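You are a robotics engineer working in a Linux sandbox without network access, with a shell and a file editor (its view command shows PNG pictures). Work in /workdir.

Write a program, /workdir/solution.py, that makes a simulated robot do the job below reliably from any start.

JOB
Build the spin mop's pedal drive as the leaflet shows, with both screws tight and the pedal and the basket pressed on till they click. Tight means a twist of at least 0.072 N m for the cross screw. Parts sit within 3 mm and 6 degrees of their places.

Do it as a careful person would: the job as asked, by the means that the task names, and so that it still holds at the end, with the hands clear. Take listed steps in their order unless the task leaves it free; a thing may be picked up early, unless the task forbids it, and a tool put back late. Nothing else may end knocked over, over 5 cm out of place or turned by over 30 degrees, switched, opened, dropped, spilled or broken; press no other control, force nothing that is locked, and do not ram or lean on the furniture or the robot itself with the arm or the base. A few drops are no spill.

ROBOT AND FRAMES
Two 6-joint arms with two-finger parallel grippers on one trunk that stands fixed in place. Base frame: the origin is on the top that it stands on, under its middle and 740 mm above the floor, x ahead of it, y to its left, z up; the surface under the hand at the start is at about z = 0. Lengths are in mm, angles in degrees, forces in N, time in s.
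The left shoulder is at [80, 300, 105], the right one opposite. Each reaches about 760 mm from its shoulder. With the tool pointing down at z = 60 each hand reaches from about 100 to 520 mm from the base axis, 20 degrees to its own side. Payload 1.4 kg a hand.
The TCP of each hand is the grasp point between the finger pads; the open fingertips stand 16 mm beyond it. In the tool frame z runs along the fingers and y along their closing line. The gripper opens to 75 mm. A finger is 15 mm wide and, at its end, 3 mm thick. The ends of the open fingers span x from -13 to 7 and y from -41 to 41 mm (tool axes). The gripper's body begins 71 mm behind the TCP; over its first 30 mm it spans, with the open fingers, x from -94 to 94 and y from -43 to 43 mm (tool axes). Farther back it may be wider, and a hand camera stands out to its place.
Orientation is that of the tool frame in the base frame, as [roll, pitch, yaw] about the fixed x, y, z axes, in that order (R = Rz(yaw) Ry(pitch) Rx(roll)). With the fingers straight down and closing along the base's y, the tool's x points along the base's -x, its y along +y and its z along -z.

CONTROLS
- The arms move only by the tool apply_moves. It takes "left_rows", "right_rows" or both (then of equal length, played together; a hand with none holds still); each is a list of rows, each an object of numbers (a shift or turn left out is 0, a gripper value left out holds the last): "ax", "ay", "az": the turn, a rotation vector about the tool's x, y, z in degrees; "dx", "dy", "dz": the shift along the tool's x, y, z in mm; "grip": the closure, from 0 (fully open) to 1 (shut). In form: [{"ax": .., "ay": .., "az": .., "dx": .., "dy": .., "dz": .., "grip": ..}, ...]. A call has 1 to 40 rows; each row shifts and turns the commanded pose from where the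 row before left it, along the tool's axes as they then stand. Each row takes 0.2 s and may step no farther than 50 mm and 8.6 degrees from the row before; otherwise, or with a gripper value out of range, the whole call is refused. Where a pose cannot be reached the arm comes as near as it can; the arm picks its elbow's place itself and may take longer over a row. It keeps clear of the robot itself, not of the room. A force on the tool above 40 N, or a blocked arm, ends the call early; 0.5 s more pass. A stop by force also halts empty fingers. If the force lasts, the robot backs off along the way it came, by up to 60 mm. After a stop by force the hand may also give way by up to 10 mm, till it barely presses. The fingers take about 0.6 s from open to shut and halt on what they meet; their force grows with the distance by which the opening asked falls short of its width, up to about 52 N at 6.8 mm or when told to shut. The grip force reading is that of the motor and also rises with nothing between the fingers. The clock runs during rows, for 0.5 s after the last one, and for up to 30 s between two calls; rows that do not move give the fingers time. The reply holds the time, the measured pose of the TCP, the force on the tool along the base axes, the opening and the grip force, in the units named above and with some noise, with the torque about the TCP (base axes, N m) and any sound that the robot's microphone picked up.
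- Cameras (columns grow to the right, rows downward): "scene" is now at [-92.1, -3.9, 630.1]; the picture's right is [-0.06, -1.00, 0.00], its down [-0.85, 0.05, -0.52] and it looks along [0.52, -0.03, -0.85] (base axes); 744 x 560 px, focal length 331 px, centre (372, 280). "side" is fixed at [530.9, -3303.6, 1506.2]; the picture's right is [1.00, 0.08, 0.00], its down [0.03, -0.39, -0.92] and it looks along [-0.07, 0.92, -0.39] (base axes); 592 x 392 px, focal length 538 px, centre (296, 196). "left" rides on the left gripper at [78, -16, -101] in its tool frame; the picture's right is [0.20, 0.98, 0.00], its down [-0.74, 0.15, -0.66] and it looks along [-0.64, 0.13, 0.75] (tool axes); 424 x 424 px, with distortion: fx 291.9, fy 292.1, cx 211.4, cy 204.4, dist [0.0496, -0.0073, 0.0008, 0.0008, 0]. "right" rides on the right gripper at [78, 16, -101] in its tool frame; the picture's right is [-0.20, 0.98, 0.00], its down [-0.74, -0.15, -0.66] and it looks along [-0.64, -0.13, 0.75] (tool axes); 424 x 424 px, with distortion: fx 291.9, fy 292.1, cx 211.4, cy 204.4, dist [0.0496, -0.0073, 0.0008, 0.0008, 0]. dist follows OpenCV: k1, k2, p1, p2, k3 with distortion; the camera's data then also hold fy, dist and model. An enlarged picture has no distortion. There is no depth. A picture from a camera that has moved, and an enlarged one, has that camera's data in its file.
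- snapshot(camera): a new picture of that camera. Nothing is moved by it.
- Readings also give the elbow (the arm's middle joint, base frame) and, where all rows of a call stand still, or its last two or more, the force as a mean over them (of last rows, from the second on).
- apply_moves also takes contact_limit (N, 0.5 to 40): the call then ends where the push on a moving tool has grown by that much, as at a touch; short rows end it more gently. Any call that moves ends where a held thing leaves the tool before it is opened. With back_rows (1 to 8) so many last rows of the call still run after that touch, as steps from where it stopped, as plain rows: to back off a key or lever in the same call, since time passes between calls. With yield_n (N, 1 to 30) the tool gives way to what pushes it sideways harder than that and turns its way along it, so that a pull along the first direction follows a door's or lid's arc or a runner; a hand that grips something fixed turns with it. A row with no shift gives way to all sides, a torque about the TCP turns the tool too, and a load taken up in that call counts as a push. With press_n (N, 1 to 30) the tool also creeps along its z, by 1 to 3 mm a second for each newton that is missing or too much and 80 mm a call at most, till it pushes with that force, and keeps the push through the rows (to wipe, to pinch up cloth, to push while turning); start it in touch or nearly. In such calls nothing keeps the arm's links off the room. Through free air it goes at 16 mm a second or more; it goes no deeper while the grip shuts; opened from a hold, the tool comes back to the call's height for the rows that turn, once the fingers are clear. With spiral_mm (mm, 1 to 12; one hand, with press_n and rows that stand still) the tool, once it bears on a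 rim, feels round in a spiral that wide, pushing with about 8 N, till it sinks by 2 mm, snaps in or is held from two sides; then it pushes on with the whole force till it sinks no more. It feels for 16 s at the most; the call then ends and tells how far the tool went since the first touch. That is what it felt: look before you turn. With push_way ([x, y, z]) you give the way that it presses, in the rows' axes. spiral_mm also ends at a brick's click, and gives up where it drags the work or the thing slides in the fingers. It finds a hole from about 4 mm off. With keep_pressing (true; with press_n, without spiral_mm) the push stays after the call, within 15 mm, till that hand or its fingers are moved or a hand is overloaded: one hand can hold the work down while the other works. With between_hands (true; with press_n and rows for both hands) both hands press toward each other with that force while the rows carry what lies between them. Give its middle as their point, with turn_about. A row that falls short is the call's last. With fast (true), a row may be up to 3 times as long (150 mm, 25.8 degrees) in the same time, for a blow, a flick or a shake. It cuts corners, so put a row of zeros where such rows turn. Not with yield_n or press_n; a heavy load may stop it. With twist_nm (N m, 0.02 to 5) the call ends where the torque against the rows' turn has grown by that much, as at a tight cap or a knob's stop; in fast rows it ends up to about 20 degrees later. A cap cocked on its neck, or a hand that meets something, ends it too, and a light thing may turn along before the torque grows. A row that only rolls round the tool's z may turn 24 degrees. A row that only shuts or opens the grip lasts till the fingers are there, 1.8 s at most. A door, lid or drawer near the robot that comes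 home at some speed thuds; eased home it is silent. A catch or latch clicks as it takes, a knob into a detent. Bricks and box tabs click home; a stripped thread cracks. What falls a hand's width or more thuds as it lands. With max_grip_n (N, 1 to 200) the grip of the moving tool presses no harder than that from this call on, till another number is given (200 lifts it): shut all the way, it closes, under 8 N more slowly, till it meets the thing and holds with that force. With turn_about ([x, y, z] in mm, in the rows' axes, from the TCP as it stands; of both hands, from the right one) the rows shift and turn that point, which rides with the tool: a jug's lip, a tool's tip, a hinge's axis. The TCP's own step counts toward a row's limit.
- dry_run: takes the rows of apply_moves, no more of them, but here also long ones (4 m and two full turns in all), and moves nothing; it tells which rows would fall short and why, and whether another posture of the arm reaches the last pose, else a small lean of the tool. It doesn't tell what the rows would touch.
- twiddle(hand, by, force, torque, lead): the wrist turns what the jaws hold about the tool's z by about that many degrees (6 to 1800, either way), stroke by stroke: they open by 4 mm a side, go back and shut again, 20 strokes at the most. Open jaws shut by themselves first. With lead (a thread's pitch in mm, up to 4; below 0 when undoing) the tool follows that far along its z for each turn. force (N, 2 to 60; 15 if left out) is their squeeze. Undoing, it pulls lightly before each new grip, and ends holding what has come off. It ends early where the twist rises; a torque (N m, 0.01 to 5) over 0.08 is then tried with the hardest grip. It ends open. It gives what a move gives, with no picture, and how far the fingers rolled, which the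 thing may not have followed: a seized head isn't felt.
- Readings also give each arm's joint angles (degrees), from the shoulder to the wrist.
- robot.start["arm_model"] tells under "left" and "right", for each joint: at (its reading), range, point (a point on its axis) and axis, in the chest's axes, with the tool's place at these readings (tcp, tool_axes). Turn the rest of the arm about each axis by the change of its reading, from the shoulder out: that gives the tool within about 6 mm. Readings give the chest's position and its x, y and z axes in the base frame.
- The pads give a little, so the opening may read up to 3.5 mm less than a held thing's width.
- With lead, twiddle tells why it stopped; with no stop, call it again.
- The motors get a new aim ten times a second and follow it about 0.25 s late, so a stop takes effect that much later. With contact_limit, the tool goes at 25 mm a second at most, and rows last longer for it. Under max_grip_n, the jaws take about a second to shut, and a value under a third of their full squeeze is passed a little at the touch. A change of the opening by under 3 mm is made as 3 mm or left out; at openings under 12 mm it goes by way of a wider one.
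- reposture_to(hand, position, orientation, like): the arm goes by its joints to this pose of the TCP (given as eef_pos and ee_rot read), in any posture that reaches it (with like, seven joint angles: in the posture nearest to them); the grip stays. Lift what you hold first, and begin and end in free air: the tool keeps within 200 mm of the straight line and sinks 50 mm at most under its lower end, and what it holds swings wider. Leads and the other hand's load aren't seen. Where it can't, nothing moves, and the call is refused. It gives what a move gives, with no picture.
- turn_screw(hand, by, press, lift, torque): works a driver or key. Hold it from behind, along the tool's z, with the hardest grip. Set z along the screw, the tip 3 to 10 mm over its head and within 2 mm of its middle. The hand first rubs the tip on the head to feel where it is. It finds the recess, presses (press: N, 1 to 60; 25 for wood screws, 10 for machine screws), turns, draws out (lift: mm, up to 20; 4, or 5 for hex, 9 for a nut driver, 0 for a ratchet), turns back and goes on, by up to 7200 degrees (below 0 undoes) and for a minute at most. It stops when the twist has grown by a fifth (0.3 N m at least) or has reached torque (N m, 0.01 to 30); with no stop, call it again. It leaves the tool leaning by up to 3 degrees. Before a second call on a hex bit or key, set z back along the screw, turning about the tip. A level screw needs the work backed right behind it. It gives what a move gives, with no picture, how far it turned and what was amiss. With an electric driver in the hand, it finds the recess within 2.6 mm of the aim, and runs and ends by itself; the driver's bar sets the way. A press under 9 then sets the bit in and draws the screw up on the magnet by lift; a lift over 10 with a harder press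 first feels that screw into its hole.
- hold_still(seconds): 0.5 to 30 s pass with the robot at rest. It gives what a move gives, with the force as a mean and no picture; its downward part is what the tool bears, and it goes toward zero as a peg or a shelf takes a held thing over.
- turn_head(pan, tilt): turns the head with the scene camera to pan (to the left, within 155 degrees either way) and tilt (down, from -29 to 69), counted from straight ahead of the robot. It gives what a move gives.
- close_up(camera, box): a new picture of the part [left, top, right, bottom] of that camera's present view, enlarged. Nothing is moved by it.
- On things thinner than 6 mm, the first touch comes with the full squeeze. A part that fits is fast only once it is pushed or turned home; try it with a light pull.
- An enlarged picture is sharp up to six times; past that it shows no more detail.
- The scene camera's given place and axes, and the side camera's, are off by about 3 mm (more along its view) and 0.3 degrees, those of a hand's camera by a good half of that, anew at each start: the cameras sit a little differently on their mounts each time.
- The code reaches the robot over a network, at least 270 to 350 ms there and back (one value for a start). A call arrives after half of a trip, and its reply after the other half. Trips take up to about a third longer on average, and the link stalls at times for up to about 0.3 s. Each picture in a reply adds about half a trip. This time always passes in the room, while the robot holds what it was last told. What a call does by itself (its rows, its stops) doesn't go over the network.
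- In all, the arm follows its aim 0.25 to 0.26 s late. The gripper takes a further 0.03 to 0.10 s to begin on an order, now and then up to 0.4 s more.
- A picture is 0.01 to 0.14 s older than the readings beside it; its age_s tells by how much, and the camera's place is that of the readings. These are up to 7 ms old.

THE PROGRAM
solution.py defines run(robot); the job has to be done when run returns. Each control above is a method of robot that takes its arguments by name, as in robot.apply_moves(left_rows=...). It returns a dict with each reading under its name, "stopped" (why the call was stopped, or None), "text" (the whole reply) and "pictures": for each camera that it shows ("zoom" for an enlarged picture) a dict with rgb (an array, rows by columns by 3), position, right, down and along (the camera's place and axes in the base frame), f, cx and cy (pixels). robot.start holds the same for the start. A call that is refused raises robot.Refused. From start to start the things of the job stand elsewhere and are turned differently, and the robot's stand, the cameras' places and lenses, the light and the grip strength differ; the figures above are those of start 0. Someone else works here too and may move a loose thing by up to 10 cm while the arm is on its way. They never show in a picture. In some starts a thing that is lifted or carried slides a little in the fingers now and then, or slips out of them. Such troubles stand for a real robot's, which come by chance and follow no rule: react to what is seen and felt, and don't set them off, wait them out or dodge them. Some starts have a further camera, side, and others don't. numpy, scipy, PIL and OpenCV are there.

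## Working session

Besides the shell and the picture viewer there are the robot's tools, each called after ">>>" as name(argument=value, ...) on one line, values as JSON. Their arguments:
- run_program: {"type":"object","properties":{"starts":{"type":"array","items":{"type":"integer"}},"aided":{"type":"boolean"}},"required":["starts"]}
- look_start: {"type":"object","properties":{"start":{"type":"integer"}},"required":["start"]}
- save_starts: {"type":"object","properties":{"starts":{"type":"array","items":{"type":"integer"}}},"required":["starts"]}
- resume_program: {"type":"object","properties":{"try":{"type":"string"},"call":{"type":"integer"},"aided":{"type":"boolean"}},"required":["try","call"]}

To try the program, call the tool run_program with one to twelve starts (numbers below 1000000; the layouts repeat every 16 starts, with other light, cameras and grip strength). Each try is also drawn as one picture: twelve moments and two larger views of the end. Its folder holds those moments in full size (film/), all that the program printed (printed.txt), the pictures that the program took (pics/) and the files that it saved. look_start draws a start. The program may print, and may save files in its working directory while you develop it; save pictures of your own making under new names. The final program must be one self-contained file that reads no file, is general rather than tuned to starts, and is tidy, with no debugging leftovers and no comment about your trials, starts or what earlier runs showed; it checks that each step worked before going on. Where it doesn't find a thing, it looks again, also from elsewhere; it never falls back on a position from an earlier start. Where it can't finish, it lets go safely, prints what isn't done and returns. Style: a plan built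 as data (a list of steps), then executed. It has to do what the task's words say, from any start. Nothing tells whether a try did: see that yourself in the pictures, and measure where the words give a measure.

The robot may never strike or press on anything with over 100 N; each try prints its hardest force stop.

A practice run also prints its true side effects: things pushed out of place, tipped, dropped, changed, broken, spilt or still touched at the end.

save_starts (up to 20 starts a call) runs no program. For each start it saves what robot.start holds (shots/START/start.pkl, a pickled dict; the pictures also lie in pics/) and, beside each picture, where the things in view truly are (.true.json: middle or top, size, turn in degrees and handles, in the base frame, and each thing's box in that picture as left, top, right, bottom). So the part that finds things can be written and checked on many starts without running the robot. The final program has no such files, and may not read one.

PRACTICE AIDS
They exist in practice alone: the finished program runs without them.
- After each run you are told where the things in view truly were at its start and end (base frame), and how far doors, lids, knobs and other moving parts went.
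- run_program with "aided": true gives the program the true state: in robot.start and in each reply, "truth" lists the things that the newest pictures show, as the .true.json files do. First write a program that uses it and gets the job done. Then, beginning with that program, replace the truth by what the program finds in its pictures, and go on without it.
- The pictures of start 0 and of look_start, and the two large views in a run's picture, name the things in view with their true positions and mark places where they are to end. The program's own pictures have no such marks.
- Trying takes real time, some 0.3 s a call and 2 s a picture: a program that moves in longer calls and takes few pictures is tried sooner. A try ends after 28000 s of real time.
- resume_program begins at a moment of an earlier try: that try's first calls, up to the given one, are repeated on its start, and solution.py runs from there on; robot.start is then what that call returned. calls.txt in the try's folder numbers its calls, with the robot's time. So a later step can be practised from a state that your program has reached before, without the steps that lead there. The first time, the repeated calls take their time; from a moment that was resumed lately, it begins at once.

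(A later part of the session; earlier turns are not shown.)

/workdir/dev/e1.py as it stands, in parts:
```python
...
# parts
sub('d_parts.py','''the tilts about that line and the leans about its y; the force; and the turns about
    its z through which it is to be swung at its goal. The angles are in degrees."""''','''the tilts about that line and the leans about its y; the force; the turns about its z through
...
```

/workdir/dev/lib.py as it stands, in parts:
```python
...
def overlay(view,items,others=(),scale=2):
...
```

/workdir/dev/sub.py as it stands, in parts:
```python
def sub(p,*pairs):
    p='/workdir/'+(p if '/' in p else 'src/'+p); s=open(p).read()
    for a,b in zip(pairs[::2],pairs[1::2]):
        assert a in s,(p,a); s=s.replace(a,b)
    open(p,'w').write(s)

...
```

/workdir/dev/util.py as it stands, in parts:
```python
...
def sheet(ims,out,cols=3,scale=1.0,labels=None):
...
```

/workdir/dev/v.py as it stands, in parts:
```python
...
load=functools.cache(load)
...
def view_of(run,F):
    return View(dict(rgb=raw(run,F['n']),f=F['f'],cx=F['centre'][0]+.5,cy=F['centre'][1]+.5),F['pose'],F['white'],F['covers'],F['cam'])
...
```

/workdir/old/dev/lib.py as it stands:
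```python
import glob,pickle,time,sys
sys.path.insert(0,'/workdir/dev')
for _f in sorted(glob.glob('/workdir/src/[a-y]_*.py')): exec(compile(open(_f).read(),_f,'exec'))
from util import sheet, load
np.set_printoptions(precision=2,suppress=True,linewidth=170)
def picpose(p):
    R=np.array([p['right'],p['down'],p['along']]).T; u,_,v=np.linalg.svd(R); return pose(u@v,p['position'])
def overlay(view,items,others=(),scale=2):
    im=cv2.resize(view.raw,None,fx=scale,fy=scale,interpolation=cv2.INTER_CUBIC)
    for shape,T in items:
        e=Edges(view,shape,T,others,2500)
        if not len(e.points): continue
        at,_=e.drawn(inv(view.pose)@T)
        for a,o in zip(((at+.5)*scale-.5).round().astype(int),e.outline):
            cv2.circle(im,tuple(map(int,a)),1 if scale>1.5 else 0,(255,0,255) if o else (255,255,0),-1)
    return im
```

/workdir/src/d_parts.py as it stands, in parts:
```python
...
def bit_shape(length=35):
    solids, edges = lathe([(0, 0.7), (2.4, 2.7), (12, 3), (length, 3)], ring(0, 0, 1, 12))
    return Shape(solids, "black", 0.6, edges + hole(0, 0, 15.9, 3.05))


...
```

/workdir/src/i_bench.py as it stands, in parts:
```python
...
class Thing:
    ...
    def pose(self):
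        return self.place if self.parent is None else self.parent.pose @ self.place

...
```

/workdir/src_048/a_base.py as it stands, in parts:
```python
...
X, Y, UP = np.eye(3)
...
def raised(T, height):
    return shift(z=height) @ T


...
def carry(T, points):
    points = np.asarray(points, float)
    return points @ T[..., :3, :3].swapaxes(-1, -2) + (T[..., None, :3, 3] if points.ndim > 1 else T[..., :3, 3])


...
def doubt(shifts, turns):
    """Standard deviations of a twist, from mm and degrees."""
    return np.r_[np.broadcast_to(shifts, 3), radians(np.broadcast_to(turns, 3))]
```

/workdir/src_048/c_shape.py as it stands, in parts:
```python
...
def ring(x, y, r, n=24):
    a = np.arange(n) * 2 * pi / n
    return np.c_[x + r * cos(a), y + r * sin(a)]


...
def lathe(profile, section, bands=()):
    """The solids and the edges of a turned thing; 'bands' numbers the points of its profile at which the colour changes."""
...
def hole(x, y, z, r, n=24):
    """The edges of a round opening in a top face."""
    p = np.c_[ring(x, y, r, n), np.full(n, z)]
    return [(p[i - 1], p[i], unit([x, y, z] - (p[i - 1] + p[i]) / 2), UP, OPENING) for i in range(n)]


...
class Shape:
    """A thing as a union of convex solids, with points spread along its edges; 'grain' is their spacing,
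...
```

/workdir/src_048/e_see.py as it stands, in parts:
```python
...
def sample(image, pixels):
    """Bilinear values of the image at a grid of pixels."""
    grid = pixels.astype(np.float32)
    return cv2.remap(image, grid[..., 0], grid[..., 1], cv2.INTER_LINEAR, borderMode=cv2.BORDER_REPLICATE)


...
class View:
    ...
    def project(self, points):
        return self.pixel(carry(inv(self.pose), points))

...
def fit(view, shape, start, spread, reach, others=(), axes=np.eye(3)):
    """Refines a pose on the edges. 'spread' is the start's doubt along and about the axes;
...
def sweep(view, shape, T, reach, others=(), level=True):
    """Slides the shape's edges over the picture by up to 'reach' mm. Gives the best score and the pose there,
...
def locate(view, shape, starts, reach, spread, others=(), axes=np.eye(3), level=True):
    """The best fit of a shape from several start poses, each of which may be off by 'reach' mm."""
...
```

```bash
cd /workdir && cat src/e_see.py | sed -n 1,301p
```

```text
# ---------------------------------------------------------------- pictures

def tint(colour, rgb):
    """How much white-balanced pixels (the table is 1, 1, 1) look like the colour, from 0 to 1."""
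    r, g, b = rgb[..., 0], rgb[..., 1], rgb[..., 2]
    level = (r + g + b) / 3 + 0.05
    pale = np.clip((0.5 - (rgb.max(-1) - rgb.min(-1)) / level) / 0.2, 0, 1)
    if colour == "teal":
        value = (np.minimum(g, b + 0.1 * level) - r - 1.5 * np.maximum(0, b - g - 0.12 * level)) / level / 0.55
    elif colour == "yellow":
        value = (np.minimum(r, g / 0.8) - b) / level / 0.9 * np.clip((g / (r + 0.01) - 0.66) / 0.08, 0, 1)
    elif colour == "wood":
        value = (r - b) / level / 0.55 * np.clip((g / (r + 0.01) - 0.48) / 0.08, 0, 1)
    elif colour == "red":
        value = (r - 1.35 * np.maximum(g, b)) / level / 0.7
    elif colour == "blue":
        value = (b - np.maximum(r, 1.15 * g)) / level / 0.45
    elif colour == "black":
        value = (0.85 - level) / 0.4 * pale
    elif colour == "handle":
        value = tint("red", rgb) + tint("black", rgb)
    else:
        value = (level - 0.85) / 0.6 * pale
    return np.clip(value, 0, 1)


def sample(image, pixels):
    """Bilinear values of the image at a grid of pixels."""
    grid = pixels.astype(np.float32)
    return cv2.remap(image, grid[..., 0], grid[..., 1], cv2.INTER_LINEAR, borderMode=cv2.BORDER_REPLICATE)


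def blurred(image, sigma):
    return cv2.GaussianBlur(image, (0, 0), sigma)


def slopes(image):
    return [cv2.Sobel(image, cv2.CV_32F, 1 - k, k, scale=1 / 8) for k in (0, 1)]


def level_and_chroma(rgb):
    r, g, b = cv2.split(rgb)
    return (r + g + b) / 3, cv2.max(cv2.max(r, g), b) - cv2.min(cv2.min(r, g), b)


class View:
    """An undistorted picture with its lens; 'pose' is the best guess of where the camera stood."""

    def __init__(self, picture, where, white=None, covers=(), camera=None):
        self.raw, self.camera = picture["rgb"], camera
        self.f, self.centre = float(picture["f"]), np.array([picture["cx"], picture["cy"]]) - 0.5
        self.size = np.array(self.raw.shape[1::-1])
        self.pose, self.covers = where, covers
        self.white = self.table_colour() if white is None else white
        self.rgb = self.raw.astype(np.float32) / self.white.astype(np.float32)
        self.tints, self.levels = {}, {}

    def table_colour(self):
        """The commonest grey that is not dark."""
        pixels = cv2.blur(self.raw, (5, 5))[::4, ::4].reshape(-1, 3).astype(float)
        grey = pixels[(np.ptp(pixels, axis=1) < 0.22 * pixels.mean(1)) & (pixels.mean(1) > 75)]
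        return np.median(grey, axis=0) if len(grey) > 50 else np.full(3, 135.0)

    @cached_property
    def grain(self):
        """The slope that mere noise gives."""
        return float(np.median(norm(np.dstack(slopes(blurred(self.rgb[-560:, -744:], 0.9)))[::3, ::3], axis=2)))

    @cached_property
    def free(self):
        """The pixels that none of the covering outlines (the robot's own body) takes."""
        mask = np.ones(self.raw.shape[:2], np.uint8)
        for points in self.covers:
            ahead = points[points[:, 2] > 10]
            if len(ahead) > 2:
                cv2.fillConvexPoly(mask, cv2.convexHull(self.pixel(ahead).clip(-2e4, 2e4).round().astype(np.int32)), 0)
        return mask

    @cached_property
    def speckle(self):
        """Small grey marks on grey ground, as bare metal makes them."""
        level, chroma = level_and_chroma(blurred(self.rgb, 0.7))
        grey = chroma < 0.3 * level + 0.03
        ground, chroma = level_and_chroma(cv2.medianBlur(self.raw, 31) / self.white.astype(np.float32))
        return np.clip(np.abs(level / (ground + 0.02) - 1) / 0.25 - 0.15, 0, 1) * (grey & (chroma < 0.25 * ground))

    @cached_property
    def strange(self):
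        """The pixels that show neither the bare table nor a shadow on it."""
        level, chroma = level_and_chroma(blurred(self.rgb, 1.2))
        return cv2.morphologyEx(((chroma > 0.22 * level) | (level < 0.42)).astype(np.uint8), cv2.MORPH_OPEN, np.ones((3, 3)))

    def tinted(self, colour):
        if colour not in self.tints:
            self.tints = {colour: np.vstack([tint(colour, rows) for rows in np.array_split(blurred(self.rgb, 0.7), 8)])}
        return self.tints[colour]

    def features(self, colour, scale):
        """At a reduced scale: the edges' direction (as a doubled angle) and the slope of the tint."""
        if (colour, scale) not in self.levels:
            small = cv2.resize(self.rgb, None, fx=scale, fy=scale, interpolation=cv2.INTER_AREA)
            gx, gy = slopes(blurred(small, 0.6))
            strength = (gx * gx + gy * gy).sum(2)
            layers = [layer.sum(2) / (strength + 0.04 ** 2) for layer in (gx * gx - gy * gy, 2 * gx * gy)]
            layers += [-3 * g for g in slopes(tint(colour, small))] if colour else [0 * strength] * 2
            free = cv2.resize(self.free, small.shape[1::-1], interpolation=cv2.INTER_NEAREST)
            self.levels[colour, scale] = blurred(np.dstack(layers) * free[..., None], 0.7)
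        return self.levels[colour, scale]

    def pixel(self, local):
        return self.centre + self.f * local[..., :2] / np.maximum(local[..., 2:], 1.0)

    def project(self, points):
        return self.pixel(carry(inv(self.pose), points))

    def ball(self, centre, radius):
        """The middle and the radius, in pixels, of a ball."""
        local = carry(inv(self.pose), centre)
        return self.pixel(local), radius * self.f * norm(local) / max(local[2], 30) ** 2

    def around(self, centre, radius):
        """The part of the view that shows a ball."""
        middle, reach = self.ball(centre, radius)
        (left, top), (right, bottom) = (middle + [[-reach - 16], [reach + 16]]).clip(0, self.size).astype(int)
        cx, cy = self.centre + 0.5 - [left, top]
        return View({"rgb": self.raw[top:bottom, left:right], "f": self.f, "cx": cx, "cy": cy}, self.pose, self.white, self.covers, self.camera)

    def rays(self, pixels):
        offsets = (np.asarray(pixels, float) - self.centre) / self.f
        return np.concatenate([offsets, np.ones_like(offsets[..., :1])], -1) @ self.pose[:3, :3].T

    def on_level(self, pixels, z):
        ways = self.rays(pixels)
        return self.pose[:3, 3] + ways * ((z - self.pose[2, 3]) / np.minimum(ways[..., 2:], -1e-3))

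    def is_near(self, points):
        """Whether the camera can judge what is at these points; those of the hands are short-sighted."""
        return norm(points - self.pose[:3, 3], axis=-1) < (440 if self.camera in SIDES else np.inf)

    def shows(self, pixels, margin=3):
        column, row = np.moveaxis(pixels.round().clip(0, self.size - 1).astype(int), -1, 0)
        return ((pixels > margin) & (pixels < self.size - 1 - margin)).all(-1) & (self.free[row, column] > 0)


class Edges:
    """The edge points of a shape at the pose T that a view shows, given other things that may hide them."""

    def __init__(self, view, shape, T, others=(), most=500):
        self.view, self.shape = view, shape
        points, tangents, n1, n2, kind = shape.marks
        eye = carry(inv(T), view.pose[:3, 3])
        ways = unit(eye - points)
        f1, f2 = (n1 * ways).sum(1), (n2 * ways).sum(1)
        contour = np.where(kind == WIRE, True, (f1 * f2 < 0) & (kind != OPENING))
        use = contour | np.where(kind == OPENING, f2 > 0.2, (f1 > 0) & (f2 > 0) & (kind == SHARP))
        use &= np.abs((tangents * ways).sum(1)) < 0.97
        pick = np.flatnonzero(use)
        pick = pick[np.linspace(0, len(pick) - 1, min(len(pick), 3 * most)).astype(int)]
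        points, tangents, n1, n2, kind, ways, contour = (x[pick] for x in (points, tangents, n1, n2, kind, ways, contour))
        outward = unit(np.cross(tangents, ways))
        outward *= np.sign(np.where(kind == WIRE, n1[:, 2], (outward * (n1 + n2)).sum(1)) + 1e-9)[:, None]
        points = points + outward * np.abs(n1[:, 2:]) * (kind == WIRE)[:, None]
        lifted = points + 0.12 * outward * contour[:, None] + 0.3 * ways
        shown = ~shape.hides(lifted, ways)
        whole = shown.sum()
        shown &= view.shows(view.project(carry(T, points)))
        for other, place in others:
            into = inv(place) @ T
            shown[shown] = ~other.hides(carry(into, lifted[shown]), ways[shown] @ into[:3, :3].T)
        self.share = shown.sum() / max(whole, 1)
        keep = np.flatnonzero(shown)
        keep = keep[np.linspace(0, len(keep) - 1, min(len(keep), most)).astype(int)]
        self.index = pick[keep]
        self.points, self.tangents, self.outward = points[keep], tangents[keep], outward[keep]
        gap = 0.2 + 2.5 * norm(eye - shape.centre) / view.f
        self.outline = contour[keep] & ~shape.hides(self.points + gap * self.outward + 60 * ways[keep], -ways[keep])

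    def drawn(self, local):
        """Pixels and outward normals of the points, with the shape at this pose in the camera's frame."""
        at = self.view.pixel(carry(local, self.points))
        along = self.view.pixel(carry(local, self.points + 0.1 * self.tangents)) - at
        normal = unit(along[:, ::-1] * [1, -1])
        out = self.view.pixel(carry(local, self.points + 0.1 * self.outward)) - at
        return at, normal * np.sign((normal * out).sum(1) + 1e-12)[:, None]

    def search(self, local, reach):
        """Looks along each point's normal for the picture's edge: its pixel, the normal and a weight."""
        at, normal = self.drawn(local)
        steps = np.arange(-np.ceil(reach) - 4, np.ceil(reach) + 4.1, 0.5)
        line = at[:, None] + normal[:, None] * steps[:, None]
        side = (normal[:, ::-1] * [1, -1])[:, None]
        colours = sum(sample(self.view.rgb, line + k * side) for k in (-1, 0, 1)) / 3
        slope = norm(gaussian_filter1d(colours, 1.6, axis=1, order=1), axis=2) * 2
        score = slope / (slope + 0.12)
        if self.shape.colour:
            own = sample(self.view.tinted(self.shape.colour), line)
            inner, outer = np.roll(own, 5, 1), np.roll(own, -5, 1)
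            change = np.clip(inner - outer, 0, 1)
            score *= np.where(self.outline[:, None], 0.15 + 0.85 * change, 0.1 + 0.4 * np.maximum(inner, outer))
        peak = (slope >= np.roll(slope, 1, 1)) & (slope > np.roll(slope, -1, 1)) & (np.abs(steps) <= reach)
        best = np.argmax(score * peak * np.exp(-0.5 * (steps / (0.7 * reach)) ** 2), axis=1).clip(1, len(steps) - 2)
        rows = np.arange(len(at))
        left, mid, right = slope[rows, best - 1], slope[rows, best], slope[rows, best + 1]
        offset = steps[best] + 0.25 * np.clip((right - left) / np.maximum(2 * mid - left - right, 1e-6), -2, 2)
        found = at + normal * offset[:, None]
        clear = peak[rows, best] & (mid > max(0.012, 2.2 * min(self.view.grain, 0.015))) & self.view.shows(found, 2)
        return found, normal, score[rows, best] * clear

    def terms(self, local, found, normal, weight, spread):
        """Normal equations for a twist of the shape in its own frame, and the points' misses in pixels."""
        p = carry(local, self.points)
        miss = ((found - self.view.pixel(p)) * normal).sum(1)
        pull = np.c_[normal, -(normal * p[:, :2]).sum(1) / p[:, 2]] * (self.view.f / p[:, 2:]) @ local[:3, :3]
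        J = np.c_[pull, np.cross(self.points, pull)]
        w = weight * np.clip(1 - (miss / spread) ** 2, 0, 1) ** 2
        return (J.T * w) @ J, J.T @ (w * miss), miss


@dataclass
class Fit:
    """A shape fitted to a picture: its pose, the share of its outline and of all its edges that the picture
    bears out, the share of them that is in sight, and the information on the pose."""
    view: View
    pose: np.ndarray
    outline: float = 0.0
    edges: float = 0.0
    share: float = 0.0
    information: np.ndarray = field(default_factory=lambda: np.zeros((6, 6)))

    def __post_init__(self):
        self.local = inv(self.view.pose) @ self.pose
        self.merit = (self.outline + self.edges) / 2

    def covariance(self, shape):
        """The doubt of the pose, with that which flaws of the shape add, most of all to its distance."""
        depth = (inv(self.local)[:3, 3] - shape.centre) * shape.flaw / shape.radius
        flaws = np.diag(np.r_[[0.1] * 3, [shape.flaw / shape.radius] * 3] ** 2) + np.pad(np.outer(depth, depth), (0, 3))
        return np.linalg.inv(self.information + np.diag(doubt(100, 60) ** -2)) + flaws


def stiffness_of(shape, T, spread, axes):
    """The information on a twist of the shape at T, given the doubt of its middle along and about the axes."""
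    into = adjoint(pose(axes.T @ T[:3, :3]) @ pose(at=-shape.centre))
    return into.T @ np.diag(1 / spread ** 2) @ into


def fit(view, shape, start, spread, reach, others=(), axes=np.eye(3)):
    """Refines a pose on the edges. 'spread' is the start's doubt along and about the axes;
    'reach' is how far, in mm, the edges are sought at first."""
    stiffness, T = stiffness_of(shape, start, spread, axes), start
    for stage, share in enumerate((1, 0.7, 0.45, 0.25, 0.12, 0, 0)):
        if stage in (0, 2, 5):
            edges = Edges(view, shape, T, others)
            if len(edges.points) < 12:
                return Fit(view, start)
        local = inv(view.pose) @ T
        pixels = max(2.5, min(45, share * reach * view.f / max(carry(local, shape.centre)[2], 50)))
        found, normal, weight = edges.search(local, pixels)
        trust = min(1, 150 / len(weight)) / (0.15 * pixels) ** 2
        for narrow in (1.6, 1.0, 0.7):
            H, push, miss = edges.terms(inv(view.pose) @ T, found, normal, weight * trust, narrow * pixels)
            T = T @ from_twist(np.linalg.solve(H + stiffness, push - stiffness @ to_twist(inv(start) @ T)))
    borne = (np.abs(miss) < 1.3) & (weight > 0.03)
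    outline = (borne & (weight > 0.05))[edges.outline].mean() if edges.outline.sum() > 12 else borne.mean()
    return Fit(view, T, outline, borne.mean(), edges.share, H)


def sweep(view, shape, T, reach, others=(), level=True):
    """Slides the shape's edges over the picture by up to 'reach' mm. Gives the best score and the pose there,
    at the same height or, if not 'level', at the same distance."""
    edges = Edges(view, shape, T, others, 250)
    if len(edges.points) < 12:
        return 0.0, T
    local = inv(view.pose) @ T
    middle = carry(local, shape.centre)
    scale = 2 ** (np.round(2 * np.log2(min(1, max(middle[2], 50) / (view.f * shape.grain * 0.8)))) / 2)
    at, normal = edges.drawn(local)
    at = ((at + 0.5) * scale - 0.5).round().astype(int)
    low, span = at.min(0), int(reach * view.f / max(middle[2], 50) * scale) + 1
    template = np.zeros((*(at.max(0) - low + 1)[::-1], 4), np.float32)
    nx, ny = normal.T
    np.add.at(template, tuple((at - low).T[::-1]), np.c_[nx * nx - ny * ny, 2 * nx * ny, normal * edges.outline[:, None]])
    window = cv2.warpAffine(view.features(shape.colour, scale), np.float32([[1, 0, span - low[0]], [0, 1, span - low[1]]]),
                            (template.shape[1] + 2 * span, template.shape[0] + 2 * span), flags=cv2.INTER_NEAREST)
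    _, score, _, best = cv2.minMaxLoc(cv2.matchTemplate(window, template, cv2.TM_CCORR) / len(at))
    pixel, centre = view.pixel(middle) + (np.array(best) - span) / scale, carry(T, shape.centre)
    there = view.on_level(pixel, centre[2]) if level else view.pose[:3, 3] + view.rays(pixel) * middle[2]
    return score, pose(at=there - centre) @ T


def locate(view, shape, starts, reach, spread, others=(), axes=np.eye(3), level=True):
    """The best fit of a shape from several start poses, each of which may be off by 'reach' mm."""
    swept = sorted((sweep(view, shape, T, reach, others, level) for T in starts), key=lambda s: -s[0])
    if reach > 15:
        near = carry(swept[0][1], shape.centre)
        swept = [sweep(view, shape, pose(at=near - carry(T, shape.centre)) @ T, 0.3 * shape.radius + 3, others, level) for T in starts]
        swept.sort(key=lambda s: -s[0])
    fits = [fit(view, shape, T, spread, 1.5 * shape.grain + 0.03 * shape.radius, others, axes) for T in [starts[0]] + [T for _, T in swept[:3]]]
    return max(fits, key=lambda f: f.merit * min(1, 0.5 + f.share / 0.3) + 0.02 * (f is fits[0]))
```

```bash
cd /workdir && cat > dev/t80.py <<'E'
from v import *
import re
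def old_bit(length=35):
    solids,edges=lathe([(0, 0.7), (2.4, 2.7), (12, 3), (length, 3)], ring(0, 0, 1, 12))
    return Shape(solids,"black",0.6,hole(0,0,15.9,3.05))
for run in sorted(glob.glob('/workdir/runs/048_*')):
    run=run.split('/')[-1]; L=load(run)
    for l in open(f'/workdir/runs/{run}/log.txt'):
        m=re.match(r'\[(\d+) \d+s\]\s+bit (\S+) \[(.*)\]',l)
        if not m: continue
        n=int(m[1]); Fs=[F for F in L['fits'] if F['n']==n]
        if not Fs: continue
        F=Fs[-1]; T=dict(F['others']).get('screwdriver')
        if T is None: continue
        d=np.array(m[3].split(),float); v=view_of(run,F); start=raised(T,d[2])
        f=locate(v,bit_shape(),[start],14,doubt([3,3,.1],[3,3,.1]))
        g=locate(v,bit_shape(),[start],5,doubt([3,3,.1],[3,3,.1]))
        print(run[-2:],n,'old',m[2],d[:2].round(1),'| new %.2f'%f.merit,(f.pose-T)[:2,3].round(1),'| near %.2f'%g.merit,(g.pose-T)[:2,3].round(1))
    load.cache_clear()
E
cd dev && time python t80.py 2>&1 | head -90
```

```text
32 932 old 0.46 [-1.3  0.8] | new 0.47 [-1.2  0.9] | near 0.47 [-1.2  0.9]
32 937 old 0.58 [-2.  -0.4] | new 0.59 [13.8 17.6] | near 0.72 [-3.1  0.2]
32 945 old 0.73 [-1.8 -0.2] | new 0.72 [-1.9 -0.3] | near 0.72 [-1.9 -0.3]
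32 949 old 0.48 [ 0.9 -0.9] | new 0.49 [ 0.9 -0.8] | near 0.49 [ 0.9 -0.8]
32 984 old 0.69 [ 1.6 -0.6] | new 0.69 [ 1.6 -0.6] | near 0.69 [ 1.6 -0.6]
32 987 old 0.7 [12.2 16.8] | new 0.72 [12.8 17.4] | near 0.69 [-1.5 -0.9]
32 994 old 0.72 [1.7 0.1] | new 0.73 [5.5 4.1] | near 0.76 [4.5 3. ]
32 999 old 0.75 [-12.8 -12. ] | new 0.77 [-12.7 -12. ] | near 0.80 [-8.7 -5. ]
32 1017 old 0.69 [4.5 6.2] | new 0.72 [4.5 6.3] | near 0.54 [3.7 4.7]
32 1041 old 0.83 [-1.1 -0.6] | new 0.80 [-1.1 -0.6] | near 0.80 [-1.1 -0.6]
32 1055 old 0.76 [ 0.7 -0.4] | new 0.78 [ 0.7 -0.3] | near 0.78 [ 0.7 -0.3]
32 1073 old 0.68 [-1.4 -0.7] | new 0.67 [-1.4 -0.8] | near 0.67 [-1.4 -0.8]
32 1093 old 0.68 [-4.2 -7.9] | new 0.68 [-4.2 -7.9] | near 0.68 [-4.2 -7.8]
32 1145 old 0.77 [-1.  -0.5] | new 0.78 [-1.  -0.4] | near 0.78 [-1.  -0.4]
33 884 old 0.85 [-2.3 -4.9] | new 0.86 [-2.3 -4.9] | near 0.86 [-2.3 -4.9]
33 888 old 0.84 [ 0.3 -0.6] | new 0.84 [ 0.3 -0.6] | near 0.84 [ 0.3 -0.6]
33 895 old 0.85 [-3.  -3.9] | new 0.89 [-3.  -3.8] | near 0.89 [-3.  -3.8]
33 901 old 0.86 [-1.4 -0.1] | new 0.87 [-1.4 -0.2] | near 0.87 [-1.4 -0.2]
33 946 old 0.74 [ 2.3 -1.9] | new 0.73 [ 2.3 -2. ] | near 0.73 [ 2.3 -2. ]
33 951 old 0.85 [ 0.3 -0.2] | new 0.87 [ 0.2 -0.3] | near 0.87 [ 0.2 -0.3]
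33 957 old 0.52 [ 1.3 -0.5] | new 0.67 [22.5 26.1] | near 0.53 [ 1.4 -0.5]
33 962 old 0.89 [1.  0.5] | new 0.91 [1.  0.5] | near 0.91 [1.  0.5]
34 1718 old 0.89 [-0.8 -2.5] | new 0.89 [-0.8 -2.6] | near 0.89 [-0.8 -2.6]
34 1723 old 0.83 [-0.8  0.9] | new 0.81 [-0.8  0.9] | near 0.81 [-0.8  0.9]
34 1730 old 0.8 [ 0.  -0.2] | new 0.80 [ 0.  -0.2] | near 0.80 [ 0.  -0.2]
34 1734 old 0.87 [-0.7  0. ] | new 0.87 [-0.7  0. ] | near 0.87 [-0.7  0. ]
34 1755 old 0.86 [ 0.8 -0.3] | new 0.86 [ 0.8 -0.3] | near 0.86 [ 0.8 -0.3]
34 1896 old 0.84 [ -0.1 -10.2] | new 0.83 [ -0.1 -10.2] | near 0.65 [-4.1 -4.7]
34 1899 old 0.86 [-3.   1.9] | new 0.87 [-3.1  1.9] | near 0.87 [-3.1  1.9]
34 1907 old 0.81 [-0.4  0.1] | new 0.83 [-0.4  0. ] | near 0.83 [-0.4  0. ]
34 1911 old 0.87 [-0.4  0.5] | new 0.86 [-0.5  0.5] | near 0.86 [-0.5  0.5]
36 859 old 0.87 [ 4.2 -3.7] | new 0.85 [ 4.2 -3.8] | near 0.85 [ 4.2 -3.8]
36 864 old 0.89 [-1.3  0.1] | new 0.89 [-1.4  0.1] | near 0.89 [-1.4  0.1]
36 871 old 0.88 [-0.1  0.6] | new 0.89 [-0.2  0.7] | near 0.89 [-0.2  0.7]
36 875 old 0.86 [ 1.1 -1.1] | new 0.87 [ 0.9 -0.8] | near 0.87 [ 0.9 -0.8]
36 923 old 0.87 [-0.7  0.8] | new 0.87 [-0.7  0.8] | near 0.87 [-0.7  0.8]
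36 957 old 0.9 [1.6 0.5] | new 0.89 [1.6 0.6] | near 0.89 [1.6 0.6]
36 960 old 0.8 [0.5 0.3] | new 0.80 [0.5 0.3] | near 0.80 [0.5 0.3]
36 967 old 0.85 [-0.1 -0.4] | new 0.87 [ 0.  -0.5] | near 0.87 [ 0.  -0.5]
36 971 old 0.87 [-0.6 -0.7] | new 0.90 [-1.  0.] | near 0.90 [-1.  0.]
36 988 old 0.89 [0.8 1. ] | new 0.85 [ 1.3 -0. ] | near 0.85 [ 1.3 -0. ]
38 831 old 0.69 [-5.3 -5.6] | new 0.72 [-5.3 -5.6] | near 0.72 [-5.3 -5.6]
38 834 old 0.53 [ 1.4 -1.6] | new 0.57 [0.7 0.7] | near 0.57 [0.7 0.7]
38 841 old 0.5 [-1.7  1.2] | new 0.53 [-1.7  1.2] | near 0.53 [-1.7  1.2]
38 845 old 0.48 [0.4 0.8] | new 0.51 [0.4 0.7] | near 0.51 [0.4 0.7]
38 886 old 0.49 [2.4 0. ] | new 0.53 [ 2.4 -0. ] | near 0.53 [ 2.4 -0. ]
38 889 old 0.43 [0.9 0.3] | new 0.45 [0.9 0.1] | near 0.45 [0.9 0.1]
38 896 old 0.48 [ 1.2 -0.6] | new 0.45 [ 1.4 -0.2] | near 0.45 [ 1.4 -0.2]
38 901 old 0.45 [ 1.  -0.5] | new 0.47 [ 1.1 -0.7] | near 0.47 [ 1.1 -0.7]
39 1016 old 0.79 [-2.1 -1.9] | new 0.79 [-2. -2.] | near 0.79 [-2. -2.]
39 1019 old 0.69 [0.3 0.1] | new 0.68 [0.2 0.2] | near 0.68 [0.2 0.2]
39 1026 old 0.72 [ 0.5 -0.1] | new 0.73 [ 0.5 -0.1] | near 0.73 [ 0.5 -0.1]
39 1031 old 0.79 [0.  0.1] | new 0.78 [0.1 0.1] | near 0.78 [0.1 0.1]
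39 1066 old 0.56 [0.6 0.8] | new 0.57 [0.7 0.8] | near 0.57 [0.7 0.8]
39 1069 old 0.7 [ 1.4 -3.5] | new 0.73 [ 1.3 -3.4] | near 0.73 [ 1.3 -3.4]
39 1075 old 0.77 [-0.2 -0.5] | new 0.82 [-0.1 -0.6] | near 0.82 [-0.1 -0.6]
39 1080 old 0.73 [ 0.8 -1. ] | new 0.73 [ 0.7 -0.9] | near 0.73 [ 0.7 -0.9]
40 970 old 0.68 [-0.1 -2.5] | new 0.68 [-0.  -2.5] | near 0.68 [-0.  -2.5]
40 975 old 0.84 [-0.6  0.7] | new 0.87 [-0.6  0.7] | near 0.87 [-0.6  0.7]
40 982 old 0.87 [-0.7  0.9] | new 0.88 [-0.6  0.8] | near 0.88 [-0.6  0.8]
40 986 old 0.86 [ 0.3 -0.5] | new 0.88 [ 0.5 -0.7] | near 0.88 [ 0.5 -0.7]
40 1031 old 0.84 [0.7 1.1] | new 0.84 [0.7 1.1] | near 0.84 [0.7 1.1]
40 1034 old 0.82 [ 0.  -0.4] | new 0.82 [ 0.  -0.5] | near 0.82 [ 0.  -0.5]
40 1041 old 0.85 [0.3 0.3] | new 0.88 [0.3 0.2] | near 0.88 [0.3 0.2]
40 1045 old 0.86 [-0.   0.2] | new 0.88 [-0.   0.3] | near 0.88 [-0.   0.3]
real	0m6.766s
user	0m6.559s
sys	0m0.356s
```

```bash
cd /workdir/dev && cat > t81.py <<'E'
from v import *
import re
ims=[]
for a in sys.argv[2:]:
    s,n=a.split(':'); n=int(n); run=f'{sys.argv[1]}_start{s}'; L=load(run)
    for l in open(f'/workdir/runs/{run}/log.txt'):
        m=re.match(r'\[(\d+) \d+s\]\s+bit (\S+) \[(.*)\]',l)
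        if m and int(m[1])==n: break
    F=[F for F in L['fits'] if F['n']==n][-1]; T=dict(F['others']).get('screwdriver')
    d=np.array(m[3].split(),float); v=view_of(run,F); start=raised(T,d[2])
    f=locate(v,bit_shape(),[start],14,doubt([3,3,.1],[3,3,.1]))
    ims+=[v.raw,overlay(v,[(bit_shape(),f.pose)],(),1)]
sheet(ims,'a.png',4,1,[a for a in sys.argv[2:] for _ in range(2)])
E
python t81.py 048 32:937 32:987 33:957 38:889
```

```text
(no output)
```

View /workdir/pics/a.png

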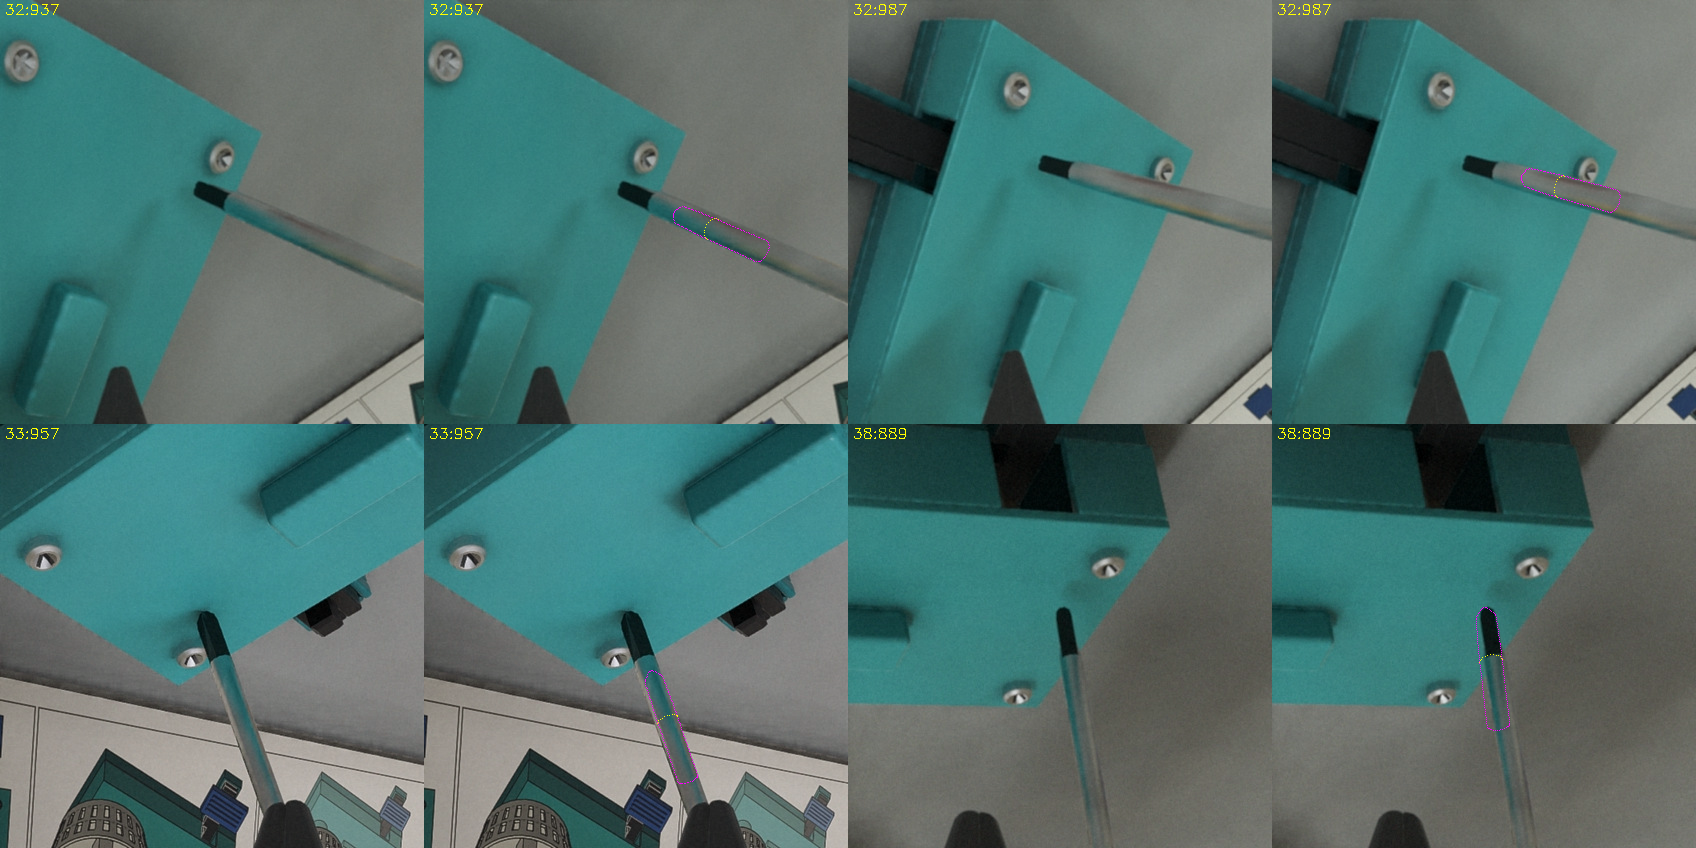

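```bash
cd /workdir/dev && cat sub.py && python - <<'E'
from sub import *
sub('e_see.py','''    elif colour == "handle":''','''    elif colour == "dark":
        value = (0.62 - level) / 0.25
    elif colour == "handle":''')
sub('d_parts.py','Shape(solids, "black", 0.6, edges + hole(0, 0, 15.9, 3.05))','Shape(solids, "dark", 0.6, edges + hole(0, 0, 15.9, 3.05))')
E
cat > t80.py <<'E'
from v import *
import re
for run in sorted(glob.glob(f'/workdir/runs/{sys.argv[1]}_*')):
    run=run.split('/')[-1]; L=load(run); F=None; out=[]
    for l in open(f'/workdir/runs/{run}/log.txt'):
        m=re.match(r'\[(\d+) \d+s\]\s+bit (\S+) \[(.*)\]',l)
        if not m: continue
        n=int(m[1]); Fs=[F for F in L['fits'] if F['n']==n]; d=np.array(m[3].split(),float)
        if Fs:
            F=Fs[-1]; T=dict(F['others']).get('screwdriver'); v=view_of(run,F); start=raised(T,d[2]); kind='w'
        elif F is not None and F['name'].startswith('screw'):
            c=L['reads'][n]['cam']; v=view_of(run,dict(F,n=n,f=c['f'],centre=np.array([c['cx'],c['cy']])-.5)); start=pose(T[:3,:3],carry(F['found'],[0,0,15.5])); kind='e'
        else: continue
        bit=bit_shape(); s,P=sweep(v,bit,start,14)
        f=fit(v,bit,P,doubt([3,3,.1],[3,3,.1]),1.5)
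        px=v.project(carry(f.pose,np.outer(np.arange(4,13),UP)))[None]
        out.append('%d%s %s>%.2f %s>%s s%.1f L%.2f'%(n,kind,m[2],f.merit,d[:2].round(0).astype(int),(f.pose-start)[:2,3].round(0).astype(int),s,sample(v.rgb,px).mean()+.05))
    print(run[-2:],' | '.join(out))
    load.cache_clear()
E
python t80.py 048 | sed -E 's/ +/ /g; s/\[ /[/g; s/0\././g'
```

```text
def sub(p,*pairs):
    p='/workdir/'+(p if '/' in p else 'src/'+p); s=open(p).read()
    for a,b in zip(pairs[::2],pairs[1::2]):
        assert a in s,(p,a); s=s.replace(a,b)
    open(p,'w').write(s)

def between(p,a,b,new):
    p='/workdir/'+(p if '/' in p else 'src/'+p); s=open(p).read(); i=s.index(a); j=s.index(b,i) if b else len(s); open(p,'w').write(s[:i]+new+s[j:])
32 932w .46>.55 [-1 1]>[-2 2] s1.0 L.19 | 937w .58>.62 [-2 0]>[-3 0] s.9 L.17 | 945w .73>.69 [-2 0]>[-2 0] s.9 L.18 | 949w .48>.64 [1 -1]>[0 0] s.9 L.19 | 962e .73>.64 [0 0]>[0 0] s.8 L.19 | 984w .69>.67 [2 -1]>[2 -1] s.9 L.20 | 987w .7>.68 [12 17]>[-2 -1] s.9 L.20 | 994w .72>.71 [2 0]>[-10 -14] s.9 L.32 | 999w .75>.76 [-13 -12]>[-13 -12] s.8 L.28 | 1012e .73>.70 [11 13]>[-2 -10] s.6 L.21 | 1017w .69>.63 [4 6]>[-1 -3] s.8 L.19 | 1036e .68>.46 [-2 -2]>[-14 -12] s.7 L.31 | 1041w .83>.62 [-1 -1]>[-7 -10] s.8 L.22 | 1048e .66>.72 [-7 -12]>[-10 -7] s.7 L.23 | 1055w .76>.70 [1 0]>[-4 -9] s.9 L.21 | 1068e .65>.72 [-8 -12]>[-9 -11] s.7 L.24 | 1073w .68>.59 [-1 -1]>[-6 -9] s.9 L.23 | 1087e .66>.68 [5 6]>[-7 -10] s.6 L.22 | 1093w .68>.68 [-4 -8]>[-4 -8] s.9 L.22 | 1111e .64>.74 [-2 -1]>[-3 0] s.7 L.21 | 1145w .77>.83 [-1 0]>[-1 0] s1.0 L.21 | 1155e .75>.85 [0 -1]>[0 -1] s.8 L.25
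33 884w .85>.88 [-2 -5]>[-2 -5] s.9 L.19 | 888w .84>.86 [0 -1]>[0 -1] s1.1 L.19 | 895w .85>.86 [-3 -4]>[-3 -4] s1.1 L.22 | 901w .86>.88 [-1 0]>[-1 0] s1.1 L.18 | 914e .87>.85 [1 -2]>[-1 -1] s1.0 L.20 | 946w .74>.74 [2 -2]>[2 -2] s.6 L.21 | 951w .85>.86 [0 0]>[0 0] s1.0 L.19 | 957w .52>.87 [1 -1]>[1 0] s1.0 L.19 | 962w .89>.91 [1 1]>[1 0] s1.0 L.20 | 980e .83>.83 [-1 -1]>[0 0] s.9 L.19
34 1718w .89>.90 [-1 -3]>[-1 -3] s1.2 L.19 | 1723w .83>.85 [-1 1]>[-1 1] s1.2 L.17 | 1730w .8>.73 [0 0]>[0 1] s1.2 L.17 | 1734w .87>.87 [-1 0]>[-1 0] s1.3 L.18 | 1749e .87>.87 [2 -2]>[5 0] s.9 L.23 | 1755w .86>.88 [1 0]>[1 0] s1.2 L.20 | 1767e .91>.90 [0 0]>[0 0] s1.1 L.19 | 1896w .84>.62 [0 -10]>[0 -10] s1.0 L.17 | 1899w .86>.87 [-3 2]>[-3 2] s1.1 L.18 | 1907w .81>.83 [0 0]>[0 0] s1.0 L.19 | 1911w .87>.92 [0 1]>[0 1] s1.1 L.17 | 1924e .87>.81 [0 1]>[-1 1] s1.1 L.17
35 
36 859w .87>.87 [4 -4]>[4 -4] s1.1 L.23 | 864w .89>.90 [-1 0]>[-1 0] s1.1 L.24 | 871w .88>.90 [0 1]>[0 1] s1.1 L.28 | 875w .86>.84 [1 -1]>[1 0] s1.0 L.27 | 888e .89>.88 [-1 2]>[0 0] s1.0 L.29 | 923w .87>.86 [-1 1]>[-1 1] s1.0 L.27 | 937e .92>.91 [1 2]>[-1 1] s1.1 L.28 | 957w .9>.90 [2 1]>[2 1] s1.1 L.22 | 960w .8>.78 [0 0]>[1 0] s.8 L.25 | 967w .85>.85 [0 0]>[-1 1] s.9 L.24 | 971w .87>.89 [-1 -1]>[-1 0] s1.1 L.21 | 983e .75>.90 [0 1]>[3 4] s.8 L.26 | 988w .89>.88 [1 1]>[1 1] s1.1 L.22 | 998e .91>.90 [-1 2]>[-1 1] s1.0 L.26
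38 831w .69>.35 [-5 -6]>[-5 -6] s.7 L.18 | 834w .53>.53 [1 -2]>[0 1] s.8 L.16 | 841w .5>.49 [-2 1]>[-1 2] s.8 L.18 | 845w .48>.50 [0 1]>[0 1] s.8 L.17 | 854e .56>.45 [1 1]>[1 0] s.8 L.19 | 886w .49>.25 [2 0]>[2 0] s.7 L.19 | 889w .43>.51 [1 0]>[2 0] s.8 L.17 | 896w .48>.50 [1 -1]>[1 3] s.8 L.17 | 901w .45>.46 [1 -1]>[1 -1] s.8 L.18 | 920e .51>.56 [1 0]>[1 -1] s.8 L.20
39 1016w .79>.71 [-2 -2]>[-2 -2] s1.0 L.21 | 1019w .69>.61 [0 0]>[0 0] s.9 L.20 | 1026w .72>.70 [1 0]>[0 0] s1.0 L.19 | 1031w .79>.82 [0 0]>[0 0] s1.0 L.20 | 1044e .81>.86 [0 0]>[0 0] s.9 L.21 | 1066w .56>.54 [1 1]>[1 1] s.9 L.17 | 1069w .7>.66 [1 -3]>[1 -2] s.8 L.17 | 1075w .77>.83 [0 -1]>[0 0] s1.0 L.14 | 1080w .73>.64 [1 -1]>[1 -1] s.9 L.17 | 1100e .81>.83 [1 -1]>[2 0] s.9 L.17
40 970w .68>.67 [0 -2]>[0 -3] s.8 L.25 | 975w .84>.87 [-1 1]>[-1 1] s1.0 L.24 | 982w .87>.86 [-1 1]>[-1 1] s1.0 L.21 | 986w .86>.87 [0 -1]>[0 -1] s1.0 L.20 | 1001e .88>.89 [0 1]>[0 0] s1.0 L.20 | 1031w .84>.85 [1 1]>[1 1] s1.0 L.22 | 1034w .82>.82 [0 0]>[0 -1] s1.1 L.20 | 1041w .85>.87 [0 0]>[0 0] s1.1 L.19 | 1045w .86>.90 [0 0]>[0 0] s1.1 L.21 | 1052e .88>.91 [0 0]>[0 0] s1.1 L.19
42 
43 
46 
47 
```

```bash
cd /workdir/dev && cat > t81.py <<'E'
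from v import *
import re
ims=[]
for a in sys.argv[2:]:
    s,N=a.split(':'); N=int(N); run=f'{sys.argv[1]}_start{s}'; L=load(run)
    for l in open(f'/workdir/runs/{run}/log.txt'):
        m=re.match(r'\[(\d+) \d+s\]\s+bit (\S+) \[(.*)\]',l)
        if not m: continue
        n=int(m[1]); Fs=[F for F in L['fits'] if F['n']==n]; d=np.array(m[3].split(),float)
        if Fs:
            F=Fs[-1]; T=dict(F['others']).get('screwdriver'); v=view_of(run,F); start=raised(T,d[2]); kind='w'
        elif F is not None and F['name'].startswith('screw'):
            c=L['reads'][n]['cam']; v=view_of(run,dict(F,n=n,f=c['f'],centre=np.array([c['cx'],c['cy']])-.5)); start=pose(T[:3,:3],carry(F['found'],[0,0,15.5])); kind='e'
        if n==N: break
    bit=bit_shape(); s,P=sweep(v,bit,start,14)
    f=fit(v,bit,P,doubt([3,3,.1],[3,3,.1]),1.5)
    p=v.project(carry(f.pose,[0,0,6]))
    ims+=[cv2.resize(cv2.getRectSubPix(overlay(v,[(bit,f.pose)],(),1),(170,170),tuple(map(float,p))),(340,340),interpolation=cv2.INTER_CUBIC)]
sheet(ims,'a.png',4,1,sys.argv[2:])
E
python t81.py 048 32:994 32:999 32:1036 34:1749 36:983 38:896 38:886 38:831
```

```text
(no output)
```

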